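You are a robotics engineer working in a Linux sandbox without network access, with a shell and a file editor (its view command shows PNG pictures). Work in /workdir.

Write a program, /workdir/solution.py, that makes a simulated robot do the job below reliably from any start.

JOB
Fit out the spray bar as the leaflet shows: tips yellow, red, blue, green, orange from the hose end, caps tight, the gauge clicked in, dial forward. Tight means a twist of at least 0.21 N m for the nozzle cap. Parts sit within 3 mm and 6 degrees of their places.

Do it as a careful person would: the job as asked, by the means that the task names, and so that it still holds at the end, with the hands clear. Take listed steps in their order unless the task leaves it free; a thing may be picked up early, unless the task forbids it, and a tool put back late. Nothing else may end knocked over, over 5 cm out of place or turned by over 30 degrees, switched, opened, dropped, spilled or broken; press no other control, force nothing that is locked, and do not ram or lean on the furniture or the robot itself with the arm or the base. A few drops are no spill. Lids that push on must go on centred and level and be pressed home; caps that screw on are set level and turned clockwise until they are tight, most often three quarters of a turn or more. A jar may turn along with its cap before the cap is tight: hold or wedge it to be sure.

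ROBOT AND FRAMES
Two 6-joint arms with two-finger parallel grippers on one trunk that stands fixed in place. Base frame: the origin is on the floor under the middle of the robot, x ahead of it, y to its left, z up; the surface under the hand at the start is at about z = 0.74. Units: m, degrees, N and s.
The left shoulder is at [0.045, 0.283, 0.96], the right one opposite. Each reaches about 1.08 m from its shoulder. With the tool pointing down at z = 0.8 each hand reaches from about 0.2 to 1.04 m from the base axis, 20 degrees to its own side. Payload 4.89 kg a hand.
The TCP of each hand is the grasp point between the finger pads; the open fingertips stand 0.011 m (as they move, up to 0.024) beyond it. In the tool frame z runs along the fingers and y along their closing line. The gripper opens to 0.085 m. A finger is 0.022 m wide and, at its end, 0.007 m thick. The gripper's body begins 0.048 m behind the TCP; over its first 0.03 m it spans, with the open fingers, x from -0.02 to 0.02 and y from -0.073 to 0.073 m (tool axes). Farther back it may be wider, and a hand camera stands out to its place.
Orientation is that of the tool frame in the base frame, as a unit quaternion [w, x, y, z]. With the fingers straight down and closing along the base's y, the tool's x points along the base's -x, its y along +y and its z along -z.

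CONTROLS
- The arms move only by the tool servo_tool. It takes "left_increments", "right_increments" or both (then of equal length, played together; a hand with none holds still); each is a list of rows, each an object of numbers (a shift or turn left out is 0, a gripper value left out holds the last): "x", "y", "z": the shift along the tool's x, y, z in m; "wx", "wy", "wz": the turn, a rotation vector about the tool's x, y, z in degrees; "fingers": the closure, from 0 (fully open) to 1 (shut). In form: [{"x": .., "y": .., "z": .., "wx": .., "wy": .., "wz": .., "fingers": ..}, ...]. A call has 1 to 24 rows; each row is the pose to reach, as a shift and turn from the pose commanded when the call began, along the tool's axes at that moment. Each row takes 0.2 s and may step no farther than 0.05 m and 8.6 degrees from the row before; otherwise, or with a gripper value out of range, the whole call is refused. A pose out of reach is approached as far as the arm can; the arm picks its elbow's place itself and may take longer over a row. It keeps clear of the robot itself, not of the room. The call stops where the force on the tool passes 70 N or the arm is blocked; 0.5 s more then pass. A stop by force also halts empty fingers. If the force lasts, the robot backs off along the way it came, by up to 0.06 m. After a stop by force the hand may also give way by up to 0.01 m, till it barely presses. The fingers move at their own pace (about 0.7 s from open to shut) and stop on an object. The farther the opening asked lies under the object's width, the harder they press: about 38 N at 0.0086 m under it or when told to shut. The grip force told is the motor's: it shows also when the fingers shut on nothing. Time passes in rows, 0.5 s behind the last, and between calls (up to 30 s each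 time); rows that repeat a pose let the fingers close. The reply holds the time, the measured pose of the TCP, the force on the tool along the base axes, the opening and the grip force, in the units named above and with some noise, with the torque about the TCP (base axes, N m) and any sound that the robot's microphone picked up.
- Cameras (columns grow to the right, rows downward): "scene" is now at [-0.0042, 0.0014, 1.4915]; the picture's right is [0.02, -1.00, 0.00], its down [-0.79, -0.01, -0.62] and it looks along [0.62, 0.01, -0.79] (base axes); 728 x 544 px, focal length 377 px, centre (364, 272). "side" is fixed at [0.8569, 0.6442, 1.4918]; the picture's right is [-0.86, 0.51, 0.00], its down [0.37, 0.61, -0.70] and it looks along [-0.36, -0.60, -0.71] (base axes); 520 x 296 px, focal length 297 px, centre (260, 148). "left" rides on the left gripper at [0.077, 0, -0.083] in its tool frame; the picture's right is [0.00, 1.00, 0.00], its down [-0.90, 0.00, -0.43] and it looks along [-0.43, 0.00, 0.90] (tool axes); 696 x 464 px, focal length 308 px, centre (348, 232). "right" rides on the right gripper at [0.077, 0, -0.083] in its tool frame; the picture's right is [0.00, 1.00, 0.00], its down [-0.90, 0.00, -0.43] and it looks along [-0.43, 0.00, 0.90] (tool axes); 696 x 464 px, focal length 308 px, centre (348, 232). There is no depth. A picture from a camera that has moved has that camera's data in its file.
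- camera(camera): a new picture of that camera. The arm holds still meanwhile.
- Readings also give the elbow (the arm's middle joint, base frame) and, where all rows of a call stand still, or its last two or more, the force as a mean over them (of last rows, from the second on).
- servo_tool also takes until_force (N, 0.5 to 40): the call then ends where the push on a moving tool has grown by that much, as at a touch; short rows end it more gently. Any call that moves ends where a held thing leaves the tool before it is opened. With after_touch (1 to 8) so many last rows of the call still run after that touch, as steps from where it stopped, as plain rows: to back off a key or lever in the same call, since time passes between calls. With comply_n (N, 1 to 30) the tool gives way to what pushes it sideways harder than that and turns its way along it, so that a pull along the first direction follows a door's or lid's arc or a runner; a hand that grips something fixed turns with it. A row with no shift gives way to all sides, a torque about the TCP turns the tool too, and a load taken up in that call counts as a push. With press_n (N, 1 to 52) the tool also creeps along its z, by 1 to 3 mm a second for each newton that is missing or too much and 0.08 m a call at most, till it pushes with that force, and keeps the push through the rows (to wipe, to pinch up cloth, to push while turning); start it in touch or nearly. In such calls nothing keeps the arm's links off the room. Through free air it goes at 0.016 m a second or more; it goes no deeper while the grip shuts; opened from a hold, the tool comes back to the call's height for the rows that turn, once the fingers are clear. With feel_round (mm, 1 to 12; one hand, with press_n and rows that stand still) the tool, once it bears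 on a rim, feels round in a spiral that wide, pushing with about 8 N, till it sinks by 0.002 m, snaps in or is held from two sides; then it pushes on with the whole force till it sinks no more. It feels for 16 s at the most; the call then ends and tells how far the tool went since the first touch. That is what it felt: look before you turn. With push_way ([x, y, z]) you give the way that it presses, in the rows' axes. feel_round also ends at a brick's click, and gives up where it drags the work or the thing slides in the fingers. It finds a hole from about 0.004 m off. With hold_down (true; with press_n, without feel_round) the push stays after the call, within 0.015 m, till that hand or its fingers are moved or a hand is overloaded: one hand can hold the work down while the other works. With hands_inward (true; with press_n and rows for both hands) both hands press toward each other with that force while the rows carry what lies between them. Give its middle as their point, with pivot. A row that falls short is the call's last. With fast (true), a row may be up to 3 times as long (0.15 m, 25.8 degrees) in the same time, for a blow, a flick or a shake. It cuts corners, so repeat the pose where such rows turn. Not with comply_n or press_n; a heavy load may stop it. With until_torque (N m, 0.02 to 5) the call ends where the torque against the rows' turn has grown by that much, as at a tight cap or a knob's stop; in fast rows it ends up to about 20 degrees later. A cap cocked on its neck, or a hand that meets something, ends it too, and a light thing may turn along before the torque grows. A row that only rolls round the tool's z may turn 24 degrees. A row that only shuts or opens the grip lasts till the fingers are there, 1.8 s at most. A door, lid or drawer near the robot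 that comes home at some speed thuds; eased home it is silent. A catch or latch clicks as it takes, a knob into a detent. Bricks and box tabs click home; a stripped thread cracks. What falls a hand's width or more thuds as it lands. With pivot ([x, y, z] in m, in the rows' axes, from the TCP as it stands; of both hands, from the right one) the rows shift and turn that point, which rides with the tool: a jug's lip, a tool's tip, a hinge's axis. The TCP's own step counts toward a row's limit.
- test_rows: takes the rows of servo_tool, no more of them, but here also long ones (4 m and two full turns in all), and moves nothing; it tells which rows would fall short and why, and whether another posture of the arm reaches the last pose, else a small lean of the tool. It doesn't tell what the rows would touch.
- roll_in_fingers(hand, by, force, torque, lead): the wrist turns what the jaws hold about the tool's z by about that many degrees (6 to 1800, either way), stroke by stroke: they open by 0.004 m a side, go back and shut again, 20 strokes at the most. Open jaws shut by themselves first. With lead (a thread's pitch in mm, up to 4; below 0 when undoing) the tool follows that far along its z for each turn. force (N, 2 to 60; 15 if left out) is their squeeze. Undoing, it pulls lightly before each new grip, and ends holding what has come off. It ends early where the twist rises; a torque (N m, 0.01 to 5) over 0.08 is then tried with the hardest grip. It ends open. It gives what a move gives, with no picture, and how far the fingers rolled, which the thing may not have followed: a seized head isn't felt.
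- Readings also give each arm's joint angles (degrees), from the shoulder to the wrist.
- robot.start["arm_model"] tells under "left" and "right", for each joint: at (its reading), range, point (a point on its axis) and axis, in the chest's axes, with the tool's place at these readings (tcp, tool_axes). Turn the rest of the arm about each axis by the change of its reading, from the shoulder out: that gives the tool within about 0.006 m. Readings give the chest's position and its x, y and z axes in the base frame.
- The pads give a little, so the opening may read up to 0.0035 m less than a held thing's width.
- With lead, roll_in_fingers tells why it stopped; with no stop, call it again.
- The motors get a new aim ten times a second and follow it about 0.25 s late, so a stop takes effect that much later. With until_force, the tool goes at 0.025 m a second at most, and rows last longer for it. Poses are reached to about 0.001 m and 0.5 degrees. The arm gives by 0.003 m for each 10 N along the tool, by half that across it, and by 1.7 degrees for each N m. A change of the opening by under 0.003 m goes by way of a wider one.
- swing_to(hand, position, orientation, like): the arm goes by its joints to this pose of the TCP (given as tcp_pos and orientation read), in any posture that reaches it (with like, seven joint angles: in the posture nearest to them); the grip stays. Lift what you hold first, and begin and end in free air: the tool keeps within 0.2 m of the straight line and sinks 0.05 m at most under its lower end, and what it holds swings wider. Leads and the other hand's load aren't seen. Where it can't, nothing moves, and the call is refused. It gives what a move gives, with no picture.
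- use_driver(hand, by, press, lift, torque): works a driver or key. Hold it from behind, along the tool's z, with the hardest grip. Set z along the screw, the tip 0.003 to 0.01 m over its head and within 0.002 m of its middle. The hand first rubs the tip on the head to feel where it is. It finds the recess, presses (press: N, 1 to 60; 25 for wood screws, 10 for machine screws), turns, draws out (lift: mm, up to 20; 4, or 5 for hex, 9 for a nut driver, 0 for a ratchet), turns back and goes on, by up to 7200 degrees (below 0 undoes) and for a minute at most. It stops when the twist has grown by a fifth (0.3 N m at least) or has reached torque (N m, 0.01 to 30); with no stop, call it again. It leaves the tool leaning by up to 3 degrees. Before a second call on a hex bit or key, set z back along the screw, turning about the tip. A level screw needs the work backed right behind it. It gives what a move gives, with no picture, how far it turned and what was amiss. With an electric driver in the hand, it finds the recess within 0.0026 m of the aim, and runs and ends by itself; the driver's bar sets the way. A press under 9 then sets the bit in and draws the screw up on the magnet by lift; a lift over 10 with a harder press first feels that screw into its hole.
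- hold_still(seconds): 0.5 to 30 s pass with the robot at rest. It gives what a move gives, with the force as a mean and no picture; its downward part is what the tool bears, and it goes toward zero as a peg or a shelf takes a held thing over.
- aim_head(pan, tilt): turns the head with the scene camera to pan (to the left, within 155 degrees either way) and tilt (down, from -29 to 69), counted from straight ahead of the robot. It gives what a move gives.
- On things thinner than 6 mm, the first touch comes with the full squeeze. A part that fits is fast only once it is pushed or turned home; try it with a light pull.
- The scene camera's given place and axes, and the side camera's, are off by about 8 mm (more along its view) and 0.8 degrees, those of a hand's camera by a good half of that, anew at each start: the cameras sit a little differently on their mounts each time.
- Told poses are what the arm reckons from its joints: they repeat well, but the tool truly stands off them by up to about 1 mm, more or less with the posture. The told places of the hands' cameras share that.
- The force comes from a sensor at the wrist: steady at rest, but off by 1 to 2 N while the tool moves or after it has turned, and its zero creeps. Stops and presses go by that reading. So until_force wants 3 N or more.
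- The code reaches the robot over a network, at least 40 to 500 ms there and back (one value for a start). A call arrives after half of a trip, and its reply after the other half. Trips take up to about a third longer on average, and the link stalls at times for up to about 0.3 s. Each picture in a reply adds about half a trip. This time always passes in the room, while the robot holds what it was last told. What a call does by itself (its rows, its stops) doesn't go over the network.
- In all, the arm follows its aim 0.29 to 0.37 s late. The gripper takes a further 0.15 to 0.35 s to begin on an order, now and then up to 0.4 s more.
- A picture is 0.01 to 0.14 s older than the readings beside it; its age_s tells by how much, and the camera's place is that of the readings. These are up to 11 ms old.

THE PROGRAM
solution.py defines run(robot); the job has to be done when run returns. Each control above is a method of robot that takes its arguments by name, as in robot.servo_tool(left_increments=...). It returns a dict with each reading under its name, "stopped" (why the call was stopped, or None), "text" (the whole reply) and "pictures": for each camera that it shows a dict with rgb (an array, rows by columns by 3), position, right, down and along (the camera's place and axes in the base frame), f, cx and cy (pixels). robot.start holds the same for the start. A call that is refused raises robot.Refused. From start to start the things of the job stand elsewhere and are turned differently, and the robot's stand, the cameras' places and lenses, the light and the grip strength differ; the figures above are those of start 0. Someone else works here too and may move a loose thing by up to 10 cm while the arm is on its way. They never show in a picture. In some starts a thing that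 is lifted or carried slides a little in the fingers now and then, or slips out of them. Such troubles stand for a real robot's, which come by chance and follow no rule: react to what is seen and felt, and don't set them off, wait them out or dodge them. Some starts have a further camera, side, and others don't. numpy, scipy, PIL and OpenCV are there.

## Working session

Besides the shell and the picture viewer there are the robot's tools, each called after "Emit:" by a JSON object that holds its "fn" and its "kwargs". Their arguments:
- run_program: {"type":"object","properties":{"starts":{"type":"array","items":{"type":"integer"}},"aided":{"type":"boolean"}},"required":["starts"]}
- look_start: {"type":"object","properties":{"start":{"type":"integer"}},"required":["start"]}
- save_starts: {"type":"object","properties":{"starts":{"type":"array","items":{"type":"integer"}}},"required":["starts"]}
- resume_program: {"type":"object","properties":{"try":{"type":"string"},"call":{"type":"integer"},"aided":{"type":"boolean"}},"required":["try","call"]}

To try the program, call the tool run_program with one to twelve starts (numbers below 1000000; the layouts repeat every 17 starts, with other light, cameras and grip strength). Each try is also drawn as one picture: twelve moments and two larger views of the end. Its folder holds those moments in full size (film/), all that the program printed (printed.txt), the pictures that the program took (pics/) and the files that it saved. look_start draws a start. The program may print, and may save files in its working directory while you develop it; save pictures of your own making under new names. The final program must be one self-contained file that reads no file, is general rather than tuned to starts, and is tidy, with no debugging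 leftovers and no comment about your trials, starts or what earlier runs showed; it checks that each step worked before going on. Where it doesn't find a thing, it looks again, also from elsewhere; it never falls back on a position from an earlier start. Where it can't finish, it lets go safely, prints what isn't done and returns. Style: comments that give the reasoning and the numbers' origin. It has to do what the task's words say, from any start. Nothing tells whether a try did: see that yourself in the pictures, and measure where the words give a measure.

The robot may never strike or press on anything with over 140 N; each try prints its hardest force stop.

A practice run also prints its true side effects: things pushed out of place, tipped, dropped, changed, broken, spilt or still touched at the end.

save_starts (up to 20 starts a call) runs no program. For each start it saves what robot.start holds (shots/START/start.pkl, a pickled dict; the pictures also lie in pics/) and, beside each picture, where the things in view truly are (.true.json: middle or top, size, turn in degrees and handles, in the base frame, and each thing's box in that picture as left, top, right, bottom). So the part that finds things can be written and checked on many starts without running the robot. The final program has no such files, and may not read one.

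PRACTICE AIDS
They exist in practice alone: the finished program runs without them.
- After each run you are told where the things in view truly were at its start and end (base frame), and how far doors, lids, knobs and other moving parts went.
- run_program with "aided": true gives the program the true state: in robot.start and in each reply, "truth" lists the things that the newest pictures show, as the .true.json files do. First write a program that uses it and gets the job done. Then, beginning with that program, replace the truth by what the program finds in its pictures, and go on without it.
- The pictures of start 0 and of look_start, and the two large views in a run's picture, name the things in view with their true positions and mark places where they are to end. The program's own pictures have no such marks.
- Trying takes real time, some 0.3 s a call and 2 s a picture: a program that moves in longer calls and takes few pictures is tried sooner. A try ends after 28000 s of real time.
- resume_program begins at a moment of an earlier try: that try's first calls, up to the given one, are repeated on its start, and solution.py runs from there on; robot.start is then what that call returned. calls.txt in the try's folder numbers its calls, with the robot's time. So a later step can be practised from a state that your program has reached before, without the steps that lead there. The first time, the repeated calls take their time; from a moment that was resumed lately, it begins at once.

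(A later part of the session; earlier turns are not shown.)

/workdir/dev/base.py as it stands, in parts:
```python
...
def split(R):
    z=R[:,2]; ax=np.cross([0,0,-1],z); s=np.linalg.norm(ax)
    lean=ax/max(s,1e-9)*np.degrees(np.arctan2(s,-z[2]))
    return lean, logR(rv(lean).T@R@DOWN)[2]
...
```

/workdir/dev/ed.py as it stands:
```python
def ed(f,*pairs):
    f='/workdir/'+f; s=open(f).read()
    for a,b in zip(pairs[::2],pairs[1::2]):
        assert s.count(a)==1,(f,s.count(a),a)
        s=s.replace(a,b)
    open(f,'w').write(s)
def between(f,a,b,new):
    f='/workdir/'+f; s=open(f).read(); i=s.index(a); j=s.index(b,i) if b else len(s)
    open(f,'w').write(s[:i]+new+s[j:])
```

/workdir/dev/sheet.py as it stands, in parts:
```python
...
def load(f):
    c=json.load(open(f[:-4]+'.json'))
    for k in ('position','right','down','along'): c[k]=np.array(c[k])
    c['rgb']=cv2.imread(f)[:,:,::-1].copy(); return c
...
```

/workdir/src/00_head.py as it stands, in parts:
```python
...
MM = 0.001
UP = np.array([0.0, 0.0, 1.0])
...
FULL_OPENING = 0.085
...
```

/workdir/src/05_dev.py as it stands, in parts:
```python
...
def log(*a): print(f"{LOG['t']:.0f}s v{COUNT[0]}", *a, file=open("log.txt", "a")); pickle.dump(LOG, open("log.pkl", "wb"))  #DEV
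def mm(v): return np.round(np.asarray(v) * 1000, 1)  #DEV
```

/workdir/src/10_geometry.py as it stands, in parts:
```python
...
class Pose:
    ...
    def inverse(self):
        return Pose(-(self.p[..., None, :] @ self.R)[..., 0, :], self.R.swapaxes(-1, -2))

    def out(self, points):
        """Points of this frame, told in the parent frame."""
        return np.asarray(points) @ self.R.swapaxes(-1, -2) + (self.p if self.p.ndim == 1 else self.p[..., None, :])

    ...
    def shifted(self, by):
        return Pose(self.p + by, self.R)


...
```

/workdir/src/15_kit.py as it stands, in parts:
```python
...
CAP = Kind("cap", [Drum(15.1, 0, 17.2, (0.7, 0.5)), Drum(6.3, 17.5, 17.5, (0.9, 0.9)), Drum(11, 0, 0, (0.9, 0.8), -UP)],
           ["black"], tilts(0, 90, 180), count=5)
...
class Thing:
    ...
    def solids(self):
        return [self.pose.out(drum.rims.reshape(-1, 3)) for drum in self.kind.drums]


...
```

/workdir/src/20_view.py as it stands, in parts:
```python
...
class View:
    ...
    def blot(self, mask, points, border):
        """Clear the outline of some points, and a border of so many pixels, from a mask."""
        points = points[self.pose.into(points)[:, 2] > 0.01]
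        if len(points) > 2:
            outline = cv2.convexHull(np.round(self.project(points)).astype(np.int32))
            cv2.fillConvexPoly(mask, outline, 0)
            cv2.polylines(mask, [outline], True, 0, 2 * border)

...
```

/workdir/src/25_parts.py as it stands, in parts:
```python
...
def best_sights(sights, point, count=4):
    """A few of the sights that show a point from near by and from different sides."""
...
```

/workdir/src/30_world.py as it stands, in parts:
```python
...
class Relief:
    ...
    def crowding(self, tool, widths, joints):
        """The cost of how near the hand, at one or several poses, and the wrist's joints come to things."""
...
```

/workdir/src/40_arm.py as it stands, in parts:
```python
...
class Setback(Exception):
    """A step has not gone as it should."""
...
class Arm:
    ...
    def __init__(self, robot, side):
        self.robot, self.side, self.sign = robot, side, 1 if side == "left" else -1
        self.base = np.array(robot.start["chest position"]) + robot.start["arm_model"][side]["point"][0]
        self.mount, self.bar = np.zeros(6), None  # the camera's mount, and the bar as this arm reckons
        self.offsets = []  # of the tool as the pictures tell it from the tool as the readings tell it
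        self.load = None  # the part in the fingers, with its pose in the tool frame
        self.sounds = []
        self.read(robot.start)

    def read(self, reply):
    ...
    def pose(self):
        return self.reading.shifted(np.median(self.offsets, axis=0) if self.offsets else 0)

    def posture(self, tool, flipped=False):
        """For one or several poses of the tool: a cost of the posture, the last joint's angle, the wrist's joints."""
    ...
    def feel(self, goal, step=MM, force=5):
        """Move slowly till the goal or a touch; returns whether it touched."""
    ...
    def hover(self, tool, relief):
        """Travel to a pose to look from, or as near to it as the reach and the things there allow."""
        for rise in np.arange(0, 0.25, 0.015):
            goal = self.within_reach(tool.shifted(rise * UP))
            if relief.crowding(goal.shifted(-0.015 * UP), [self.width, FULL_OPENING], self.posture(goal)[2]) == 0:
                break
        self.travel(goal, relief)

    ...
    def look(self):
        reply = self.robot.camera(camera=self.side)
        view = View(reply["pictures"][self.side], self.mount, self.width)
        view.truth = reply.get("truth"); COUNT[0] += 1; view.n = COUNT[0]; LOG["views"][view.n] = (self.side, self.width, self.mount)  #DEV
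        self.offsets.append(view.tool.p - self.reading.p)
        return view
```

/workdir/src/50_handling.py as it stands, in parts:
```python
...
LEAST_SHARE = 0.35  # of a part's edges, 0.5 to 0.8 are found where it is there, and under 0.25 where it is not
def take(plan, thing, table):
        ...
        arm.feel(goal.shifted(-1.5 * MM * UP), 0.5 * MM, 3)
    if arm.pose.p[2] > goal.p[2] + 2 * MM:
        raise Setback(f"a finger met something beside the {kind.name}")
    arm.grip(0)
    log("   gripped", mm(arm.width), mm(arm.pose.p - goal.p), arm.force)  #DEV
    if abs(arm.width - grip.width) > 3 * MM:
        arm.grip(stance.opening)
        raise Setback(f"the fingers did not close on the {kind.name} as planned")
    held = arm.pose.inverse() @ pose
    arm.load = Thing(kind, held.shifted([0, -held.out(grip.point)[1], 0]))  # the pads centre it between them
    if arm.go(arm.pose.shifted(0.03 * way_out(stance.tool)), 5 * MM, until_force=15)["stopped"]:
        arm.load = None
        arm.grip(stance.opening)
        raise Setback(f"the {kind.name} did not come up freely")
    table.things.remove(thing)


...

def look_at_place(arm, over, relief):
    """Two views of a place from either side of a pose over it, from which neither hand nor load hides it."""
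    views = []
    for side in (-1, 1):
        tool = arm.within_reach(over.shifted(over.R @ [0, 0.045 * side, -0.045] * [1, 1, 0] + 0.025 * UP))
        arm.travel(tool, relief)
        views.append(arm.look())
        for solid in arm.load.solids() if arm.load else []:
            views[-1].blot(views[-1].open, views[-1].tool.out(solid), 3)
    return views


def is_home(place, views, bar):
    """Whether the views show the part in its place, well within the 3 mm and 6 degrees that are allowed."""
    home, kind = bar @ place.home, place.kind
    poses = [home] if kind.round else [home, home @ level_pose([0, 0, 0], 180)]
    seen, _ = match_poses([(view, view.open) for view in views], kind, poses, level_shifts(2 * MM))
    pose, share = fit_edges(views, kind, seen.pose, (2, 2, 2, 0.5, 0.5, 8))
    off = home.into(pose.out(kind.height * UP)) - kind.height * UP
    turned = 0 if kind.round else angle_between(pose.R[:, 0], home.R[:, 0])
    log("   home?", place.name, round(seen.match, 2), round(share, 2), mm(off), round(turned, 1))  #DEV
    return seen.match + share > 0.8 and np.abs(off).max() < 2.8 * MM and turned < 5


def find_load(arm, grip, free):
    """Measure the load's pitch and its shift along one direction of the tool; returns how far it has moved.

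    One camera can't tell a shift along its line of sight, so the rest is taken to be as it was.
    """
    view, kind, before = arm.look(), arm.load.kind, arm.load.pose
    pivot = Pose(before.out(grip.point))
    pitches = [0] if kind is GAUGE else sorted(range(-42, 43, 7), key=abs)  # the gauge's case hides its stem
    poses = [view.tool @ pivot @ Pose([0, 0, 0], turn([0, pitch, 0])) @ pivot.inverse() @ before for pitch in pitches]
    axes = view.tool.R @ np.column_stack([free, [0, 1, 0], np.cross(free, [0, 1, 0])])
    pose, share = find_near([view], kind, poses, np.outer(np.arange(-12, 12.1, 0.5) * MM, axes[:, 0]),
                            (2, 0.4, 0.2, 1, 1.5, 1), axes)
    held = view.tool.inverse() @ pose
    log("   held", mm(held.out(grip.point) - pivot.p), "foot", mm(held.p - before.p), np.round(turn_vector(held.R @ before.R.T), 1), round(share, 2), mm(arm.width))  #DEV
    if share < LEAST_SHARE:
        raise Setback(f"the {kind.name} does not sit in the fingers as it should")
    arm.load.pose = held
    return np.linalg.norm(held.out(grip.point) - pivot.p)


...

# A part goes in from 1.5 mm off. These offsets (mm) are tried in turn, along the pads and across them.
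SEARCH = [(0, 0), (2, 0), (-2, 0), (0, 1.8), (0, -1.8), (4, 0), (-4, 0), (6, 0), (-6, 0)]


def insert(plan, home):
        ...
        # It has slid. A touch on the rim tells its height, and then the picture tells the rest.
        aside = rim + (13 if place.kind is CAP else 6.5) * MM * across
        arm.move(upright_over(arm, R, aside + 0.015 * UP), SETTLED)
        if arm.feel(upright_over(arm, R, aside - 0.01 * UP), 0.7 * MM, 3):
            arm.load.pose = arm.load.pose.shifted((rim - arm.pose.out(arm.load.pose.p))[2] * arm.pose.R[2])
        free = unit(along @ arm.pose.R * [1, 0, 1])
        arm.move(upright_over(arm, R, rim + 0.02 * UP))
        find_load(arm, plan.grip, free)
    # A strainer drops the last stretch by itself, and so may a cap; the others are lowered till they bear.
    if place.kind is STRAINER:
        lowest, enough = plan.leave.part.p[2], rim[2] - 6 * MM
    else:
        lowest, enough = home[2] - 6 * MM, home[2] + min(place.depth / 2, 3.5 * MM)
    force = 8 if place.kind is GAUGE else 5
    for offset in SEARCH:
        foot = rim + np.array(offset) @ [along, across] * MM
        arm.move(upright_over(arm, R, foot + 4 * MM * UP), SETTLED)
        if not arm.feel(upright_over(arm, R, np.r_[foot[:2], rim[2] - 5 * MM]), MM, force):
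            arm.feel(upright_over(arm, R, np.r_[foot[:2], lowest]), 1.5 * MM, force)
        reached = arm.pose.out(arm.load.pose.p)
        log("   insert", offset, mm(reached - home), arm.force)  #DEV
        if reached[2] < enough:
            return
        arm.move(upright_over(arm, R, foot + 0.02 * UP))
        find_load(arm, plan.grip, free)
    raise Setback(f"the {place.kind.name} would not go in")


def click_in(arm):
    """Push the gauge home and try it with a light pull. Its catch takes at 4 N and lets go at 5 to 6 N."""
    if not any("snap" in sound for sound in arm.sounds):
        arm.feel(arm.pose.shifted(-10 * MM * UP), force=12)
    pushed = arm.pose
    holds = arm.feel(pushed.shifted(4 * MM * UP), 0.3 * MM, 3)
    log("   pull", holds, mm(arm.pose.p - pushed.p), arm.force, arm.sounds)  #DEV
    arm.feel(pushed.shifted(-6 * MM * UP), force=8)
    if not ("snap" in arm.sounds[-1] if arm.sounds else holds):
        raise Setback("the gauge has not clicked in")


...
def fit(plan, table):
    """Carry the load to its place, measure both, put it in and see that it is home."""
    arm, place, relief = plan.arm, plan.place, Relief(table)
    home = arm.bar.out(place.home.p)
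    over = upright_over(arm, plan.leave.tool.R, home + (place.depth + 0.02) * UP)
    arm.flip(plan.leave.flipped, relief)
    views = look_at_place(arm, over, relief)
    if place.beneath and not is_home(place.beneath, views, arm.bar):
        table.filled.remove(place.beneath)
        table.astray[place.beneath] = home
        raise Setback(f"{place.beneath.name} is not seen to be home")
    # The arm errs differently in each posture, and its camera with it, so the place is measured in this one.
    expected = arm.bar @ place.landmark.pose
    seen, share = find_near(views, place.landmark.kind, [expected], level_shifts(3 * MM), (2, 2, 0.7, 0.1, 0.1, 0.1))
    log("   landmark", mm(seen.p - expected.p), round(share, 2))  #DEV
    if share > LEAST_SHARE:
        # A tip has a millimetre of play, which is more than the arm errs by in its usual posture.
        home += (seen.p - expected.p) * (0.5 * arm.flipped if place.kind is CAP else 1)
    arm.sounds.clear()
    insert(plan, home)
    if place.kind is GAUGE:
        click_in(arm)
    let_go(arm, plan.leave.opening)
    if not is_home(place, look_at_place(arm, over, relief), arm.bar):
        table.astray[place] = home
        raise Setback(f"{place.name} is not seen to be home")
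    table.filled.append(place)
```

```bash
cd /workdir && cat src/30_world.py; cat dev/off.py dev/ed.py dev/vs.py dev/captest.py dev/lg.sh dev/sb.sh
```

```text
# ------------------------------------------------------------------------------ what is on the table

def find_leaflet(views, guess):
    """The leaflet's frame, from where paper borders on the table along its lower edge and its sides."""
    edge = [[x, 0, 0] for x in np.linspace(-0.19, 0.19, 10)]
    inward = [LEAFLET_SLOPE] * 10
    for side, up in itertools.product((-1, 1), np.linspace(0.03, 0.2, 5)):
        edge.append([0.21 * side, 0, 0] + up * LEAFLET_SLOPE)
        inward.append([-side, 0, 0])
    edge, inward = np.array(edge) + 5 * MM * UP, np.array(inward)
    papers = [cv2.blur(colour_maps(view.rgb, ["steel"]), (3, 3)) for view in views]
    found = guess
    for reach, step, yaws in ((0.3, 16 * MM, range(-20, 21, 4)), (15 * MM, 5 * MM, range(-3, 4)),
                              (6 * MM, 2 * MM, (-1, -0.5, 0, 0.5, 1))):
        steps = np.arange(-reach, reach + MM, step)
        tried = grid(steps, steps, [0], yaws).reshape(-1, 4)
        poses = level_pose(found.p + tried[:, :3], bearing(found.R[:, 0]) + tried[:, 3])
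        inner, outer = (poses.out(edge + side * step * inward) for side in (1, -1))
        scores = sum((view.sample(paper, inner) - view.sample(paper, outer))
                     * view.sample(view.open, inner) * view.sample(view.open, outer)
                     for view, paper in zip(views, papers)).sum(axis=1)
        found = poses[(scores - 5 * apart(poses.p, guess.p)).argmax()]
    return found


class Table:
    """The bar and the places filled on it, the leaflet, the wooden holders and the loose parts, as last seen."""

    def __init__(self, bar):
        self.bar, self.leaflet, self.things, self.filled = bar, bar @ Pose([0, 0.2, 0]), [], []
        self.ground = bar.out(grid(np.arange(-0.59, 0.69, SCAN_STEP), np.arange(-0.375, 0.375, SCAN_STEP), [0]))[:, :, 0]
        self.wood = np.zeros(self.ground.shape[:2], np.uint8)
        self.astray = {}  # the places whose parts have gone astray, and where each was last

    def reckon_from(self, bar):
        """Shift everything to where another arm, which sees the bar a few mm elsewhere, will find it."""
        shift, self.bar = bar.p - self.bar.p, bar
        self.ground, self.leaflet = self.ground + shift, self.leaflet.shifted(shift)
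        for thing in self.things:
            thing.pose = thing.pose.shifted(shift)

    def fixed_solids(self):
        return ([self.bar.out(solid) for solid in BAR_SOLIDS]
                + [solid for place in self.filled for solid in Thing(place.kind, self.bar @ place.home).solids()])

    def holds(self, points, margin=0.005):
        """Whether points lie over the table's top, which measures 1.3 by 0.8 m round the bar."""
        local = self.bar.into(points)
        return (np.abs(local[..., 0] - 0.05) < 0.65 - margin) & (np.abs(local[..., 1]) < 0.39 - margin)

    def holders(self):
        """Where the ground is covered by wood, sockets included."""
        return cv2.morphologyEx(self.wood, cv2.MORPH_CLOSE, disc(5))

    def loose(self, kind):
        """The loose parts of a kind; if more were seen than there can be, those that matched best."""
        wanted = sum(place.kind is kind and place not in self.filled for place in PLACES)
        return sorted((thing for thing in self.things if thing.kind is kind), key=lambda thing: -thing.match)[:wanted]

    def sights(self, views):
        sights = [(view, view.open.copy()) for view in views]
        for view, usable in sights:
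            for solid in self.fixed_solids() + [self.leaflet.out(LEAFLET)]:
                view.blot(usable, solid, 2)
        return sights

    def update(self, views, sought, centre=None, radius=np.inf):
        """Replace what is known round a centre, or everywhere, by what the views show of it."""
        def inside(points):
            return apart(points, self.bar.p if centre is None else centre) < radius

        if centre is None:
            self.leaflet = find_leaflet(views, self.leaflet)
        rows, columns = np.nonzero(inside(self.ground))
        if not len(rows):
            return
        window = np.s_[max(rows.min() - 8, 0):rows.max() + 9, max(columns.min() - 8, 0):columns.max() + 9]
        ground, sights = self.ground[window], self.sights(views)
        unseen = [thing for thing in self.things
                  if centre is not None and (not inside(thing.middle) or len(best_sights(sights, thing.middle)) < 2)]
        strength, witnesses = scan(sights, ground)
        seen = inside(ground) & (witnesses[1] > 1.8)
        self.wood[window][seen] = cv2.morphologyEx((strength[1, ..., 0] > 0.68).astype(np.uint8), cv2.MORPH_OPEN,
                                                   np.ones((3, 3)))[seen]
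        found = [thing for thing in find_things(sights, ground, strength, self.holders()[window], sought)
                 if self.holds(thing.middle)]
        self.things = found + [thing for thing in unseen
                               if all(np.linalg.norm(thing.middle - new.middle) > 9 * MM for new in found)]


class Relief:
    """The height of all that is on the table but one thing, on a grid of 1 mm in the base frame."""

    CORNER, CELLS = np.array([0.1, -1.0]), (1100, 2000)

    def __init__(self, table, without=None):
        self.table, floor = table, table.bar.p[2]
        heights = np.full(self.CELLS, floor, np.float32)
        heights[self.cells(table.ground[table.holders() > 0])] = floor + 12 * MM
        heights = cv2.dilate(heights, disc(2))
        solids = table.fixed_solids() + [table.bar.out(PLATE)]
        solids += [solid for thing in table.things if thing is not without for solid in thing.solids()]
        # The leaflet, a light card, is drawn as a staircase that stands 8 mm proud of it.
        solids += [table.leaflet.out(box([-220, 220], [y - 8, 165], [14 + 1.73 * y])) for y in range(0, 151, 5)]
        for solid in sorted(solids, key=lambda points: points[:, 2].max()):
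            outline = cv2.convexHull(np.stack(self.cells(solid)[::-1], axis=-1))
            cv2.fillConvexPoly(heights, outline, float(max(solid[:, 2].max(), floor)))
        self.grown = {}  # the heights, spread sideways by so many mm
        for before, margin in itertools.pairwise((0, 1, 3, 6, 11)):
            heights = self.grown[margin] = cv2.dilate(heights, disc(margin - before))
        self.grown[70] = np.kron(cv2.dilate(heights[5::10, 5::10], disc(6)), np.ones((10, 10), np.float32))

    def cells(self, points):
        index = np.clip((points[..., :2] - self.CORNER) / MM + 0.5, 0, np.array(self.CELLS) - 1).astype(np.int32)
        return index[..., 0], index[..., 1]

    def headroom(self, points, margin):
        """How far the lowest of some points is above whatever lies within a margin (mm) beside it."""
        return (points[..., 2] - self.grown[margin][self.cells(points)]).min(axis=-1)

    def crowding(self, tool, widths, joints):
        """The cost of how near the hand, at one or several poses, and the wrist's joints come to things."""
        fingers, rest = (tool.out(points) for points in hand_skins(*np.round(widths, 4)))
        cost = barred((self.headroom(fingers, 1) < 0.7 * MM) | (self.headroom(rest, 3) < 3 * MM)
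                      | (self.headroom(joints, 70) < 68 * MM))  # the joints' housings are 58 mm in radius
        rest = rest - 6 * MM * UP
        for points, margin, price in ((fingers, 3, 1.8), (fingers, 6, 0.8), (fingers, 11, 0.4), (rest, 6, 4), (rest, 11, 1)):
            cost = cost + price * (self.headroom(points, margin) < 0)
        return cost

    def free_spot(self, near, allowed):
        """A spot of the bare table with up to 9 cm of room round it, and close to a point if there is a choice."""
        ground = self.table.ground
        bare = (self.grown[3][self.cells(ground)] < ground[..., 2] + 3 * MM) & self.table.holds(ground, 0.05)
        room = cv2.distanceTransform(bare.astype(np.uint8), cv2.DIST_L2, 5) * SCAN_STEP
        cost = 0.1 * apart(ground, near) - np.minimum(room, 0.09) + barred(~allowed(ground))
        return np.r_[ground.reshape(-1, 3)[cost.argmin(), :2], self.table.bar.p[2]]
import sys; sys.path.insert(0,'/workdir/dev'); sys.path.insert(0,'/workdir')
import glob,pickle,json
from sheet import load,sheet
exec('\n'.join(open(f).read() for f in sorted(glob.glob('/workdir/src/*.py'))))
np.set_printoptions(suppress=True,linewidth=200)
def show(v,gam=0.7): return (255*np.clip(v.rgb[:,:,::-1],0,1)**gam).astype(np.uint8).copy()
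def zoomv(v,P,r,size=300,gam=0.7,lines=(),img=None):
    c=v.project(P); k=size/2/(r/v.pixel_size(P)); M=np.array([[-k,0,size/2+k*c[0]],[0,-k,size/2+k*c[1]]])
    im=cv2.warpAffine(show(v,gam) if img is None else img,M,(size,size),flags=cv2.INTER_CUBIC)
    for L in lines:
        q=v.project(np.array(L))@M[:,:2].T+M[:,2]; cv2.polylines(im,[np.round(q*16).astype(np.int32)],True,(255,0,255),1,cv2.LINE_AA,4)
    return im
def dataset(d):
    log=pickle.load(open(d+'/log.pkl','rb')); sv=[];cl=[];ca=[]
    for side in ('left','right'):
        vs=[View(load(f),log[side]['mount'],width=0.0852) for f in sorted(glob.glob(f'{d}/pics/*{side}.png'))[1:]]
        for v in vs: v.side=side
        ca+=vs[:6]; sv+=vs[6:14]; cl+=vs[14:]
    return log,Pose(*log['left']['bar']),ca,sv,cl
DS=['runs/006_start0']+sorted(d[:-8] for d in glob.glob('runs/008_*/log.pkl'))
def views_of(d,ns):
    L=pickle.load(open(d+'/log.pkl','rb'))
    fs=sorted([f for f in glob.glob(d+'/pics/*.png') if ('left' in f or 'right' in f) and '/000_' not in f],key=lambda f:int(f.split('/')[-1].split('_')[0]))
    out=[]
    for n in ns:
        side,w,m=L['views'][n]; v=View(load(fs[n-1]),L[side]['mount'],w); v.side=side; v.n=n; out.append(v)
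    return out,{s:Pose(*L[s]['bar']) for s in ('left','right') if s in L}
def ed(f,*pairs):
    f='/workdir/'+f; s=open(f).read()
    for a,b in zip(pairs[::2],pairs[1::2]):
        assert s.count(a)==1,(f,s.count(a),a)
        s=s.replace(a,b)
    open(f,'w').write(s)
def between(f,a,b,new):
    f='/workdir/'+f; s=open(f).read(); i=s.index(a); j=s.index(b,i) if b else len(s)
    open(f,'w').write(s[:i]+new+s[j:])
# dev/vs.py RUNDIR view numbers... : crops round the fingers (or whole with -w)
import sys
exec(open('/workdir/dev/off.py').read())
a=sys.argv[1:]; whole='-w' in a; a=[x for x in a if x!='-w']; ims=[]
for x in a:
    if 'start' in x: d='/workdir/runs/'+x; continue
    v=views_of(d,[int(x)])[0][0]; im=show(v)
    im=cv2.resize(im,(480,320)) if whole else cv2.resize(im[110:370,198:498],None,fx=1.25,fy=1.25,interpolation=cv2.INTER_CUBIC)
    cv2.putText(im,d.split('start')[1]+':'+x,(3,15),0,.5,(0,255,255),1); ims.append(im)
n=3 if whole else 4
while len(ims)%n and len(ims)>n: ims.append(0*ims[0])
cv2.imwrite('/workdir/dev/sheet.png',np.vstack([np.hstack(ims[i:i+n]) for i in range(0,len(ims),n)]))
def run(robot):
    job = Job(robot)
    for arm in job.arms: job.park(arm)
    job.survey()
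    rng = np.random.default_rng(int(abs(robot.start["left_tcp_pos"][0]) * 1e4))
    for i in range(5):
      try:
        for place in (PLACES[i], PLACES[5 + i]):
            for _ in range(5):
                if place in job.table.filled: break
                try: job.work_on(place)
                except (Setback, robot.Refused) as s: log("SETBACK", s); job.recover(place)
        place = PLACES[10 + i]
        thing, plan = job.choose_thing(place); job.hand_over(plan.arm); thing = job.inspect(thing)
        plan = job.plan = job.choose_plan([job.arm], thing, place); take(plan, thing, job.table)
        arm, relief, R = job.arm, Relief(job.table), plan.leave.tool.R
        home = arm.bar.out(place.home.p); rim = home + place.depth * UP
        arm.travel(upright_over(arm, R, rim + 0.02 * UP), relief)
        for m in (3.2, 2.8, 2.5, 2.3, 2.1, 1.9, 1.7, 1.5, 1.3, 1.1, 0.9, 0.6, 0):
            if LOG["t"] > 1500: return
            find_load(arm, plan.grip, np.array([1.0, 0, 0]))
            foot = rim + heading(rng.uniform(0, 360)) * m * MM
            arm.move(upright_over(arm, R, foot + 4 * MM * UP), SETTLED)
            arm.feel(upright_over(arm, R, np.r_[foot[:2], home[2] - 6 * MM]), 1.5 * MM, 5)
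            at, load, pose = arm.pose.out(arm.load.pose.p) - home, arm.load, arm.pose
            force = arm.force
            holds = arm.feel(pose.shifted(4 * MM * UP), 0.5 * MM, 3)
            log("TRIAL", mm(np.hypot(*at[:2])), mm(at), force, holds)
            if holds or (at[2] < 4 * MM and i >= 3):
                arm.feel(pose.shifted(-2 * MM * UP))
                arm.look(); let_go(arm, plan.leave.opening)
                if is_home(place, [arm.look()], arm.bar): job.table.filled.append(place)
                break
            arm.move(upright_over(arm, R, rim + 0.02 * UP))
            is_home(place.beneath, [arm.look()], arm.bar)
        if arm.load: job.recover(place)
      except (Setback, robot.Refused) as s:
        log("SETBACK", s); job.recover(place)


#!/bin/bash
# dev/lg.sh RUNDIR from_s to_s
awk -v a=$2 -v b=$3 '{t=$1+0} t>=a&&t<=b' /workdir/runs/$1/log.txt | sed -e 's/stopped in row/row/; s/the force on the tool change[d]*//; s/  */ /g' | cut -c1-${4:-170}
#!/bin/bash
# setbacks with context: dev/sb.sh RUN [lines before]
for d in /workdir/runs/$1_start*; do echo "#### $d $(tail -1 $d/log.txt)"; python3 - $d ${2:-3} <<'P'
import sys
L=open(sys.argv[1]+'/log.txt').read().split('\n'); n=int(sys.argv[2]); last=-9
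for i,l in enumerate(L):
    if 'SETBACK' in l and 'no way there' not in l and not ('cap on' in l and 'seen to be home' in l and 0):
        for j in range(max(last+1,i-n),i+1): print(' '.join(L[j].replace('stopped in row','row').replace('the force on the tool change','').split())[:170])
        last=i
P
done
```

```bash
cd /workdir && grep -n -A12 FLIP runs/024_start0/log.txt | cut -c1-200 | head -50; grep -n -A8 FLIP runs/024_start11/log.txt | cut -c1-200 | head -24; grep -n -A14 FLIP runs/024_start3/log.txt | cut -c1-200 | head -40; python3 dev/vs.py 024_start0 44 45 024_start11 49 50 024_start3 159 160 -w
```

```text
15:163s v42    plan right c5.0 w12 o-4 d2.7 take c0.5 lean12 op28 leave c2.6 lean90 FLIP
16-179s v43    pregrasp [-0.1  0.1 -0. ] 0.86
17-187s v43    gripped 12.0 [-0.1 -0.4 -1.5] [-0.1 -0.1  0.2]
18-202s v43    flip [-0.2, -10.1, 0.0, 125.0, 24.9, -89.5, -0.1]
19-207s v45    home? the strainer in neck 1 0.0 0.0 [ 2. -2.  0.] 0
20-207s v45 SETBACK the strainer in neck 1 is not seen to be home
21-220s v45    flip [-0.1, -10.2, 0.0, 125.3, 115.2, 89.8, 0.1]
22-229s v45      . stopped in row 12 (right hand): the force on the tool change None [ 0.3727 -0.1672  0.7661] [-0.2  0.1  0.9] 0.0116
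23-231s v45 == the yellow tip on neck 1
24-244s v49    inspect 0.08 [ 0.1 -0.2  0.4] at [ 385.  -162.2  748.3] tilt 102 0.86
25:244s v49    plan right c4.6 w12 o-4 d2.7 take c0.1 lean12 op28 leave c2.6 lean90 FLIP
26-254s v50    pregrasp [ 0.1  0.3 -0. ] 0.85
27-265s v50    gripped 12.0 [-0.2  0.3 -1.6] [ 0.  -0.4  0.2]
28-280s v50    flip [-0.3, -10.1, 0.0, 124.9, 24.5, -89.4, -0.1]
29-285s v52    home? the strainer in neck 1 0.0 0.0 [ 2. -2.  0.] 0
21:265s v47    plan right c4.8 w12 o-4 d2.7 take c0.3 lean12 op28 leave c2.6 lean90 FLIP
22-273s v48    pregrasp [ 0.1  0.2 -0. ] 0.85
23-284s v48    gripped 11.9 [ 0.   0.1 -0.7] [ 0.2 -0.6  0.1]
24-300s v48    flip [0.1, -9.9, 0.0, 124.9, 24.8, -90.4, 0.0]
25-306s v50    home? the strainer in neck 1 0.0 0.0 [-2.   0.5  0. ] 0
26-306s v50 SETBACK the strainer in neck 1 is not seen to be home
27-320s v50    flip [0.2, -9.8, 0.0, 124.7, 114.9, 90.2, 0.1]
28-331s v50      . stopped in row 12 (right hand): the force on the tool change None [0.4522 0.191  0.7674] [1.1 0.  0.9] 0.0115
29-334s v50 == the yellow tip on neck 1
--
31:354s v54    plan left c4.6 w12 o-4 d2.7 take c0.2 lean12 op28 leave c2.6 lean90 FLIP
32-366s v55    pregrasp [-0.   0.4 -0. ] 0.85
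33-375s v55    gripped 11.5 [ 0.1  0.4 -1.9] [ 0.3 -0.1 -0.4]
34-391s v55    flip [0.1, -10.0, 0.0, 124.6, 24.2, -90.2, -0.1]
35-395s v57    home? the strainer in neck 1 0.0 0.0 [ 2.  -0.5  0. ] 0
169:767s v154    plan right c3.7 w18 o-4 d6.0 take c0.3 lean8 op28 leave c3.1 lean90 FLIP
170-780s v155    pregrasp [-0.1  0.   0. ] 0.74
171-786s v155    gripped 16.7 [-0.1 -0.  -0.3] [0.4 0.4 0.5]
172-806s v155    flip [-0.2, -10.1, 0.0, 125.0, 25.1, -89.5, 0.0]
173-810s v157    landmark [0. 0. 0.] 0.0
174-811s v158    held [-0.2  0.   0.2] foot [-0.2  0.1 -0.2] [ 0.  -0.9 -0.1] 0.69 16.7
175-818s v158    insert (0, 0) [-0.  -0.3  7.8] [0.6 0.7 0.1]
176-824s v160    home? the strainer in neck 4 0.0 0.0 [2. 2. 0.] 0
177-824s v160 SETBACK the strainer in neck 4 is not seen to be home
178-836s v160    flip [0.1, -9.9, 0.0, 124.8, 114.6, 90.1, 0.2]
179-836s v160 == the strainer in neck 4
180-852s v164    home? the strainer in neck 4 0.9 0.68 [ 0.6  0.4 -0.5] 0
181-852s v164 == the green tip on neck 4
182-873s v168    inspect 0.08 [ 0.1  0.  -0. ] at [683.2  50.3 755.4] tilt 0 0.78
183-873s v168    plan left c0.9 w12 o-4 d5.5 take c0.5 lean12 op28 leave c0.1 lean12
```

View /workdir/dev/sheet.png

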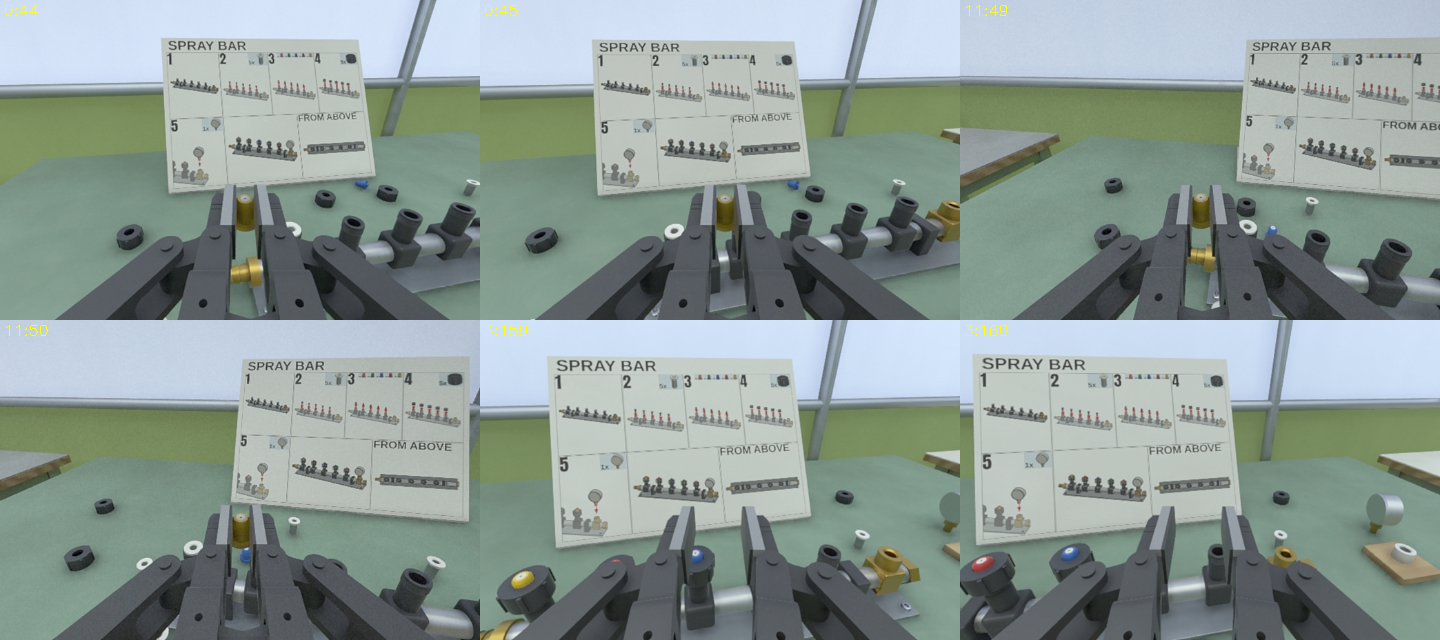

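```bash
cd /workdir && dev/lg.sh 024_start7 100 260; python3 dev/vs.py 024_start7 33 34 35 36
```

```text
108s v32 inspect 0.08 [0.4 1.2 0. ] at [665.1 313.4 752.8] tilt 0 0.89
108s v32 plan left c0.3 w18 o0 d6.0 take c0.0 lean0 op28 leave c0.3 lean0
120s v33 pregrasp [0.3 0.1 0. ] 0.69
126s v33 gripped 16.8 [-0.2 -0.1 -0.2] [-0.9 -0.8 -0.4]
132s v35 landmark [ 0.1 -0. -0.1] 0.76
133s v36 held [11. 0.2 0. ] foot [11.1 0.3 0. ] [-0.2 0. -0. ] 0.31 15.2
133s v36 SETBACK the strainer does not sit in the fingers as it should
147s v36 == the strainer in neck 1
160s v40 inspect 0.08 [ 0.1 -8.3 7.8] at [664.5 304.1 752.8] tilt 0 0.86
160s v40 plan left c0.3 w18 o0 d6.0 take c0.0 lean0 op28 leave c0.3 lean0
171s v41 pregrasp [0.1 0. 0. ] 0.72
178s v41 gripped 17.2 [-0.4 -0.2 -0.1] [0.2 0.2 0.8]
185s v43 landmark [-0. 0.1 0. ] 0.71
186s v44 held [ 0.1 -0. 0. ] foot [ 0.1 -0. 0. ] [-0.1 -0. 0. ] 0.77 17.2
192s v44 insert (0, 0) [ 0.2 -0.2 5.1] [ 0.5 -0.4 0. ]
197s v46 home? the strainer in neck 1 0.93 0.56 [ 0.2 -0.2 -0.3] 0
197s v46 == the yellow tip on neck 1
214s v50 inspect 0.08 [ 0. 0. -0.] at [ 736.4 -139. 751.1] tilt 0 0.85
214s v50 plan right c0.0 w12 o0 d5.5 take c0.0 lean0 op28 leave c0.0 lean0
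222s v51 pregrasp [ 0.3 0.3 -0. ] 0.84
227s v51 gripped 11.9 [-0.5 0. 0.2] [-0.8 -0.5 -0.2]
234s v53 home? the strainer in neck 1 0.86 0.69 [ 0.2 -0.1 -0.9] 0
234s v53 landmark [-0.2 -0.3 -0.4] 0.69
235s v54 held [-0.1 0. -0. ] foot [-0. 0. -0.] [-0. 0.3 0. ] 0.65 11.9
244s v54 . row 4 (right hand): None [0.6635 0.1347 0.8551] [-0.3 -0.8 0.2] 0.0119
244s v54 insert (0, 0) [0.3 0.3 0.2] [-0.3 -0.8 0.2]
248s v56 home? the yellow tip on neck 1 0.78 0.81 [ 0.9 -1.2 -0.4] 0
```

View /workdir/dev/sheet.png

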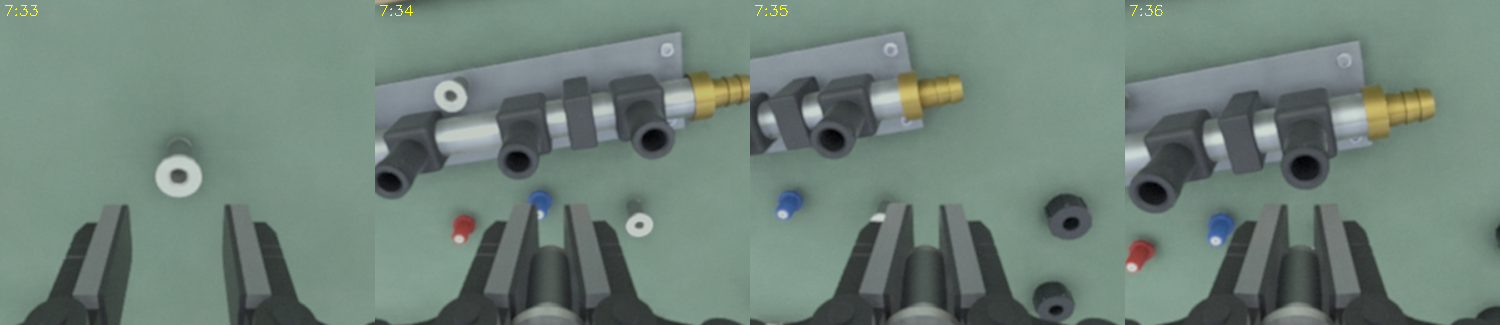

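```bash
cd /workdir && awk '{t=$2+0} 1' runs/024_start7/calls.txt | sed -n 75,95p | cut -c1-260; ls runs/024_start7 | head; grep -h "held" runs/02[0-4]_start*/log.txt | awk '{print}' | grep -v "held \[ *-\?0\.[0-9 ]* *-\?0\.[0-9 ]* *-\?0\.[0-9 ]*\]" | cut -c1-150 | head -40
```

```text
75 116.8 s servo_tool
76 119.3 s servo_tool
77 120.2 s servo_tool
78 120.3 s camera
79 121.3 s servo_tool
80 124.4 s servo_tool
81 125.6 s servo_tool
82 127.5 s servo_tool
83 128.7 s servo_tool
84 130.6 s servo_tool
85 130.6 s camera
86 132.0 s servo_tool
87 132.1 s camera
88 133.3 s servo_tool
89 133.4 s camera
90 134.6 s servo_tool
91 136.4 s servo_tool
92 137.5 s servo_tool
93 140.0 s servo_tool
94 140.9 s servo_tool
95 145.2 s servo_tool
calls.txt
film
film.png
log.pkl
log.txt
pics
printed.txt
solution.py
177s v36    held [9.9 0.2 0. ] foot [10.1  0.3  0. ] [-0.1  0.3  0. ] 0.41 15.2
189s v37    held [12.1  0.1 -0. ] foot [ 8.4  0.1 -0.3] [-0.  -7.9  0. ] 0.36 15.2
1591s v197    held [-1.1 -0.  -0. ] foot [-1.1 -0.  -0. ] [ 0.  -0.2 -0. ] 0.84 32.0
1157s v219    held [-1.5 -0.1  0. ] foot [-2.7 -0.  -0.1] [-0.1 -7.1 -0. ] 0.57 30.4
133s v36    held [11.   0.2  0. ] foot [11.1  0.3  0. ] [-0.2  0.  -0. ] 0.31 15.2
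```

```bash
cd /workdir && cat > /tmp/e.py <<'E'
exec(open('/workdir/dev/ed.py').read())
ed('src/40_arm.py',
"""            if relief.crowding(goal.shifted(-0.015 * UP), [self.width, FULL_OPENING], self.posture(goal)[2]) == 0:
""","""            joints = self.posture(goal, self.flipped)[2]
            if relief.crowding(goal.shifted(-0.015 * UP), [self.width, FULL_OPENING], joints) == 0:
""",
"""        self.load = None  # the part in the fingers, with its pose in the tool frame
""","""        self.load, self.pinch = None, None  # the part held, with its pose in the tool frame, and the opening on it
""")
between('src/50_handling.py','def look_at_place','def is_home','''def look_at_place(arm, place, over, relief):
    """Look at a place from either side of a pose over it; returns the views in which hand and load don't hide it."""
    sights = []
    aside, rise = (0.07, 0) if arm.flipped else (0.045, 0.025)
    for side in (-1, 1):
        arm.hover(over.shifted(over.R @ [0, aside * side, -0.075] * [1, 1, 0] + rise * UP), relief)
        view = arm.look()
        for solid in arm.load.solids() if arm.load else []:
            view.blot(view.open, view.tool.out(solid), 3)
        sights.append((view, view.open))
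    return [view for view, _ in best_sights(sights, arm.bar.out(place.landmark.middle))]


''')
ed('src/50_handling.py',
"arm.bar.out(place.landmark.middle))]","arm.bar.out(place.home.p + place.depth * UP))]",
"""    held = arm.pose.inverse() @ pose
    arm.load =""","""    held, arm.pinch = arm.pose.inverse() @ pose, arm.width
    arm.load =""",
"""    if share < LEAST_SHARE:
        raise Setback(f"the {kind.name} does not sit""","""    if share < LEAST_SHARE or abs(arm.width - arm.pinch) > 1.2 * MM:
        raise Setback(f"the {kind.name} does not sit""",
"""    views = look_at_place(arm, over, relief)
    if place.beneath and not is_home""","""    views = look_at_place(arm, place, over, relief)
    if not views:
        raise Setback("the place could not be seen past the hand")
    if place.beneath and not is_home""",
"""    if not is_home(place, look_at_place(arm, over, relief), arm.bar):
""","""    views = look_at_place(arm, place, over, relief)
    if not (views and is_home(place, views, arm.bar)):
""")
E
python3 /tmp/e.py; grep -h "gripped\|held" runs/02[0-4]_start*/log.txt | python3 -c "
import sys,re
w=None;D={}
for l in sys.stdin:
    if 'gripped' in l: w=float(l.split('gripped')[1].split()[0])
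    else: D.setdefault(round(w/3),[]).append(round(float(l.split()[-1])-w,1))
from collections import Counter
for k in D: print(k*3,sorted(Counter(D[k]).items()))
"
```

```text
18 [(-2.0, 2), (-1.6, 1), (0.0, 63), (0.3, 1)]
12 [(0.0, 51)]
33 [(-2.0, 10), (-1.5, 3), (-1.3, 1), (-0.6, 2), (-0.4, 4), (-0.3, 3), (0.0, 80)]
30 [(-0.3, 1), (0.0, 9)]
21 [(0.0, 2)]
```

```bash
cd /workdir && cat > /tmp/e.py <<'E'
exec(open('/workdir/dev/ed.py').read())
ed('src/50_handling.py',
"""    if share < LEAST_SHARE or abs(arm.width - arm.pinch) > 1.2 * MM:
""","""    # A cap may settle from its ribs onto its flats; on any other part the opening stays as it is.
    if share < LEAST_SHARE or abs(arm.width - arm.pinch) > (2.6 if kind is CAP else 1.2) * MM:
""",
"""# A part goes in from 1.5 mm off. These offsets (mm) are tried in turn, along the pads and across them.
SEARCH = [(0, 0), (2, 0), (-2, 0), (0, 1.8), (0, -1.8), (4, 0), (-4, 0), (6, 0), (-6, 0)]
""","""# A part goes in from 1.2 mm off. These offsets (mm) are tried in turn, along the pads and across them.
SEARCH = [(0, 0), (1.7, 0), (-1.7, 0), (0.8, 1.4), (-0.8, -1.4), (-0.8, 1.4), (0.8, -1.4),
          (3.5, 0), (-3.5, 0), (5.5, 0), (-5.5, 0)]


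def holds_fast(arm):
    \"\"\"Try the load with a pull of 3 N, and ease it back to where it was.\"\"\"
    seated = arm.pose
    holds = arm.feel(seated.shifted(4 * MM * UP), 0.4 * MM, 3)
    log("   pull", holds, mm(arm.pose.p - seated.p), arm.force, arm.sounds)  #DEV
    arm.feel(seated.shifted(-3 * MM * UP))
    return holds
""",
"""    # A strainer drops the last stretch by itself, and so may a cap; the others are lowered till they bear.
""","""    # A strainer drops the last stretch by itself; the others are lowered till they bear.
""",
"""        if reached[2] < enough:
            return
""","""        if reached[2] < enough and (place.kind is not CAP or holds_fast(arm)):  # a cap that has met its thread is held
            return
""",
"""    pushed = arm.pose
    holds = arm.feel(pushed.shifted(4 * MM * UP), 0.3 * MM, 3)
    log("   pull", holds, mm(arm.pose.p - pushed.p), arm.force, arm.sounds)  #DEV
    arm.feel(pushed.shifted(-6 * MM * UP), force=8)
""","""    holds = holds_fast(arm)
""")
E
python3 /tmp/e.py; grep -h -B3 -A4 " pull " runs/02*/log.txt | cut -c1-200; grep -h TRIAL runs/024*/log.txt | cut -c1-100 | head -70
```

```text
1851s v207      . stopped in row 9 (right hand): the force on the tool changed snap [ 0.6656 -0.1502  0.8531] [-0.2  0.8 -1.9] 0.0219
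1851s v207    insert (0, 0) [ 0.  -0.1 -0.2] [-0.2  0.8 -1.9]
1853s v207      . stopped in row 6 (right hand): the force on the tool changed None [ 0.6656 -0.1502  0.8531] [-0.6 -0.3 -1. ] 0.0219
1853s v207    pull True [0. 0. 0.] [-0.6 -0.3 -1. ] ['snap']
1856s v207      . stopped in row 7 (right hand): the force on the tool changed None [ 0.6656 -0.1502  0.8531] [ 0.  -0.3  0.6] 0.0219
1862s v209    home? the gauge in the coupler 0.74 0.72 [-0.6 -0.2 -0.9] 0.6
1867s v209 END 0 202.352966411
--
1838s v214      . stopped in row 9 (right hand): the force on the tool changed snap [ 0.7156 -0.1498  0.8529] [-1.3 -2.6 -0.7] 0.022
1838s v214    insert (0, 0) [ 0.4 -0.3  0.1] [-1.3 -2.6 -0.7]
1840s v214      . stopped in row 8 (right hand): the force on the tool changed None [ 0.7156 -0.1498  0.8529] [ 0.  -0.6  0.1] 0.022
1840s v214    pull True [0. 0. 0.] [ 0.  -0.6  0.1] ['snap']
1842s v214      . stopped in row 6 (right hand): the force on the tool changed None [ 0.7156 -0.1499  0.8529] [0.4 0.  0.5] 0.022
1848s v216    home? the gauge in the coupler 0.78 0.72 [-0.4 -0.3 -1.1] 0.8
1853s v216 END 0 202.188909569
246s v54 TRIAL 2.8 [-0.7  2.8  8.6] [-0.5 -0.3  0.3] False
255s v56 TRIAL 2.4 [-2.2 -1.   2.7] [ 0.4 -0.6  0. ] False
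267s v58 TRIAL 2.7 [1.9 2.  2.4] [-0.9 -0.4  1. ] False
276s v60 TRIAL 1.8 [-0.9 -1.5  9.1] [-0.5 -0.4  1.2] False
287s v62 TRIAL 1.3 [-0.7 -1.1  8.1] [-0.1  0.4  0.7] False
297s v64 TRIAL 2.3 [2.1 1.  2.3] [ 0.2 -0.5  0.7] False
306s v66 TRIAL 0.2 [ 0.2 -0.1  0. ] [ 0.9 -2.9  0.3] True
463s v94 TRIAL 3.2 [-3.2 -0.1  9.3] [-0.1 -0.3  1.3] False
475s v96 TRIAL 2.1 [-1.5 -1.5  7.8] [-0.2  0.2 -0.4] False
483s v98 TRIAL 2.6 [1.7 2.  9.1] [ 0.1 -0.2  0.6] False
493s v100 TRIAL 1.9 [-1.4  1.3  1.8] [-0.2  0.   0.5] False
503s v102 TRIAL 1.7 [ 0.9 -1.4  7.7] [ 0.3  0.1 -0.8] False
512s v104 TRIAL 2.0 [-0.5 -2.   2. ] [0.1 0.5 0.5] False
523s v106 TRIAL 1.5 [0.7 1.3 7.7] [-0.4 -0.2  0.4] False
534s v108 TRIAL 1.7 [-0.4 -1.7  2. ] [ 0.  -0.3  1.1] False
542s v110 TRIAL 0.8 [ 0.8 -0.2 -0. ] [0.5 0.  0.2] True
698s v138 TRIAL 2.5 [-2.4 -0.7  2.6] [ 0.  -0.1 -0.6] False
708s v140 TRIAL 2.5 [-2.5  0.1  1.4] [ 0.4 -0.5  0.7] False
717s v142 TRIAL 2.0 [-2.  -0.2  1.5] [0.2 0.3 0.2] False
727s v144 TRIAL 2.4 [-0.1  2.4  2. ] [-0.4 -0.5  1.3] False
736s v146 TRIAL 2.3 [1.1 2.  1.8] [ 0.4 -0.3  0.8] False
744s v148 TRIAL 1.1 [ 1.1 -0.3  0.8] [ 0.7 -3.2 -0.2] True
975s v181 TRIAL 2.6 [-0.7  2.5  8.8] [-0.2 -0.3  1.5] False
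985s v183 TRIAL 2.0 [ 1.5 -1.3  8.7] [-0.2  0.1  0.3] False
993s v185 TRIAL 2.5 [2.3 1.  9. ] [ 0.6 -0.2  0.6] False
1004s v187 TRIAL 2.4 [-2.1 -1.1  2.4] [ 0.2 -0.4  1.1] False
1148s v215 TRIAL 2.3 [0.  2.3 8.1] [ 0.4 -0.5 -0.7] False
1156s v217 TRIAL 2.7 [-1.2 -2.4  8.9] [-0.3 -0.1 -1.1] False
1167s v219 TRIAL 2.1 [ 2.  -0.6  7.9] [ 0.3 -0.1  1. ] False
1176s v221 TRIAL 2.2 [ 1.6 -1.6  8.2] [-0.5  0.6  0.7] False
1185s v223 TRIAL 2.2 [0.4 2.1 1.9] [0.4 0.1 1. ] False
296s v62 TRIAL 3.0 [ 2.4 -1.8  8.9] [-0.4  0.3  1.2] False
306s v64 TRIAL 2.2 [-1.6  1.5  2.2] [-0.2 -1.1  0.9] False
317s v66 TRIAL 2.0 [-0.2  2.   2.1] [-0.5  0.5  0. ] False
327s v68 TRIAL 2.1 [-0.8  2.   1.8] [0.2 0.3 0.3] False
336s v70 TRIAL 1.8 [-1.6  0.8  1.9] [-0.5  0.   0.4] False
347s v72 TRIAL 1.9 [0.3 1.9 2. ] [-0.2  0.3  0. ] False
356s v74 TRIAL 1.9 [-0.5  1.9  2. ] [ 0.5 -0.5  0.3] False
367s v76 TRIAL 1.7 [-1.   1.4  2.1] [-0.4 -0.1  1.2] False
376s v78 TRIAL 0.2 [ 0.2 -0.1 -0. ] [-0.8  4.2 -0.4] True
518s v106 TRIAL 2.3 [0.7 2.1 8.1] [-0.7  0.4  0.5] False
527s v108 TRIAL 3.1 [-2.4  1.9  1.5] [ 0.1  0.  -0.6] False
537s v110 TRIAL 2.0 [-1.2 -1.6  2.2] [-0.2 -0.8  0.8] False
545s v112 TRIAL 1.9 [1.2 1.4 8. ] [-0.8 -0.5 -0.8] False
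554s v114 TRIAL 2.0 [-2.   0.4  1.6] [1.1 0.2 0.2] False
563s v116 TRIAL 1.9 [1.2 1.4 7. ] [ 0.6 -0.2  0.3] False
573s v118 TRIAL 1.9 [1.  1.7 1.9] [-0.7 -0.6 -0.4] False
581s v120 TRIAL 1.4 [ 1.3 -0.4 -0.5] [-0.1 -2.6  0.2] True
719s v148 TRIAL 2.6 [-0.5  2.6  8.3] [-0.3 -1.1  0.4] False
728s v150 TRIAL 2.2 [-2.2  0.5  1.9] [0.6 0.  1. ] False
737s v152 TRIAL 2.2 [1.1 1.9 2.2] [0.4 0.  0.1] False
746s v154 TRIAL 2.2 [-1.8 -1.3  9.5] [-0.2 -0.1  0.8] False
756s v156 TRIAL 1.8 [ 1.8 -0.3  1.4] [-1.6 -0.4 -0.4] False
766s v158 TRIAL 1.8 [-1.3  1.2  2.1] [-0.5 -0.4  1.3] False
774s v160 TRIAL 1.9 [-0.7 -1.8  1.9] [-0.7 -0.8 -0.1] False
782s v162 TRIAL 0.3 [0.3 0.  0. ] [-0.5 -2.7  0.5] True
977s v190 TRIAL 2.7 [ 2.7 -0.2  9.5] [ 0.2 -0.1  0.8] False
986s v192 TRIAL 2.1 [-1.9  0.8  2.1] [-0.5  0.2  1.9] False
1210s v236 TRIAL 3.3 [2.5 2.  7.5] [ 1.  -0.9 -1.1] False
1220s v238 TRIAL 2.4 [ 1.1 -2.2  9.4] [-0.5 -0.9  1. ] False
1228s v240 TRIAL 2.4 [-1.7 -1.7  9.3] [-0.2 -0.5  0.6] False
1238s v242 TRIAL 2.5 [ 1.8 -1.8  2.4] [0.3 0.1 0.4] False
```

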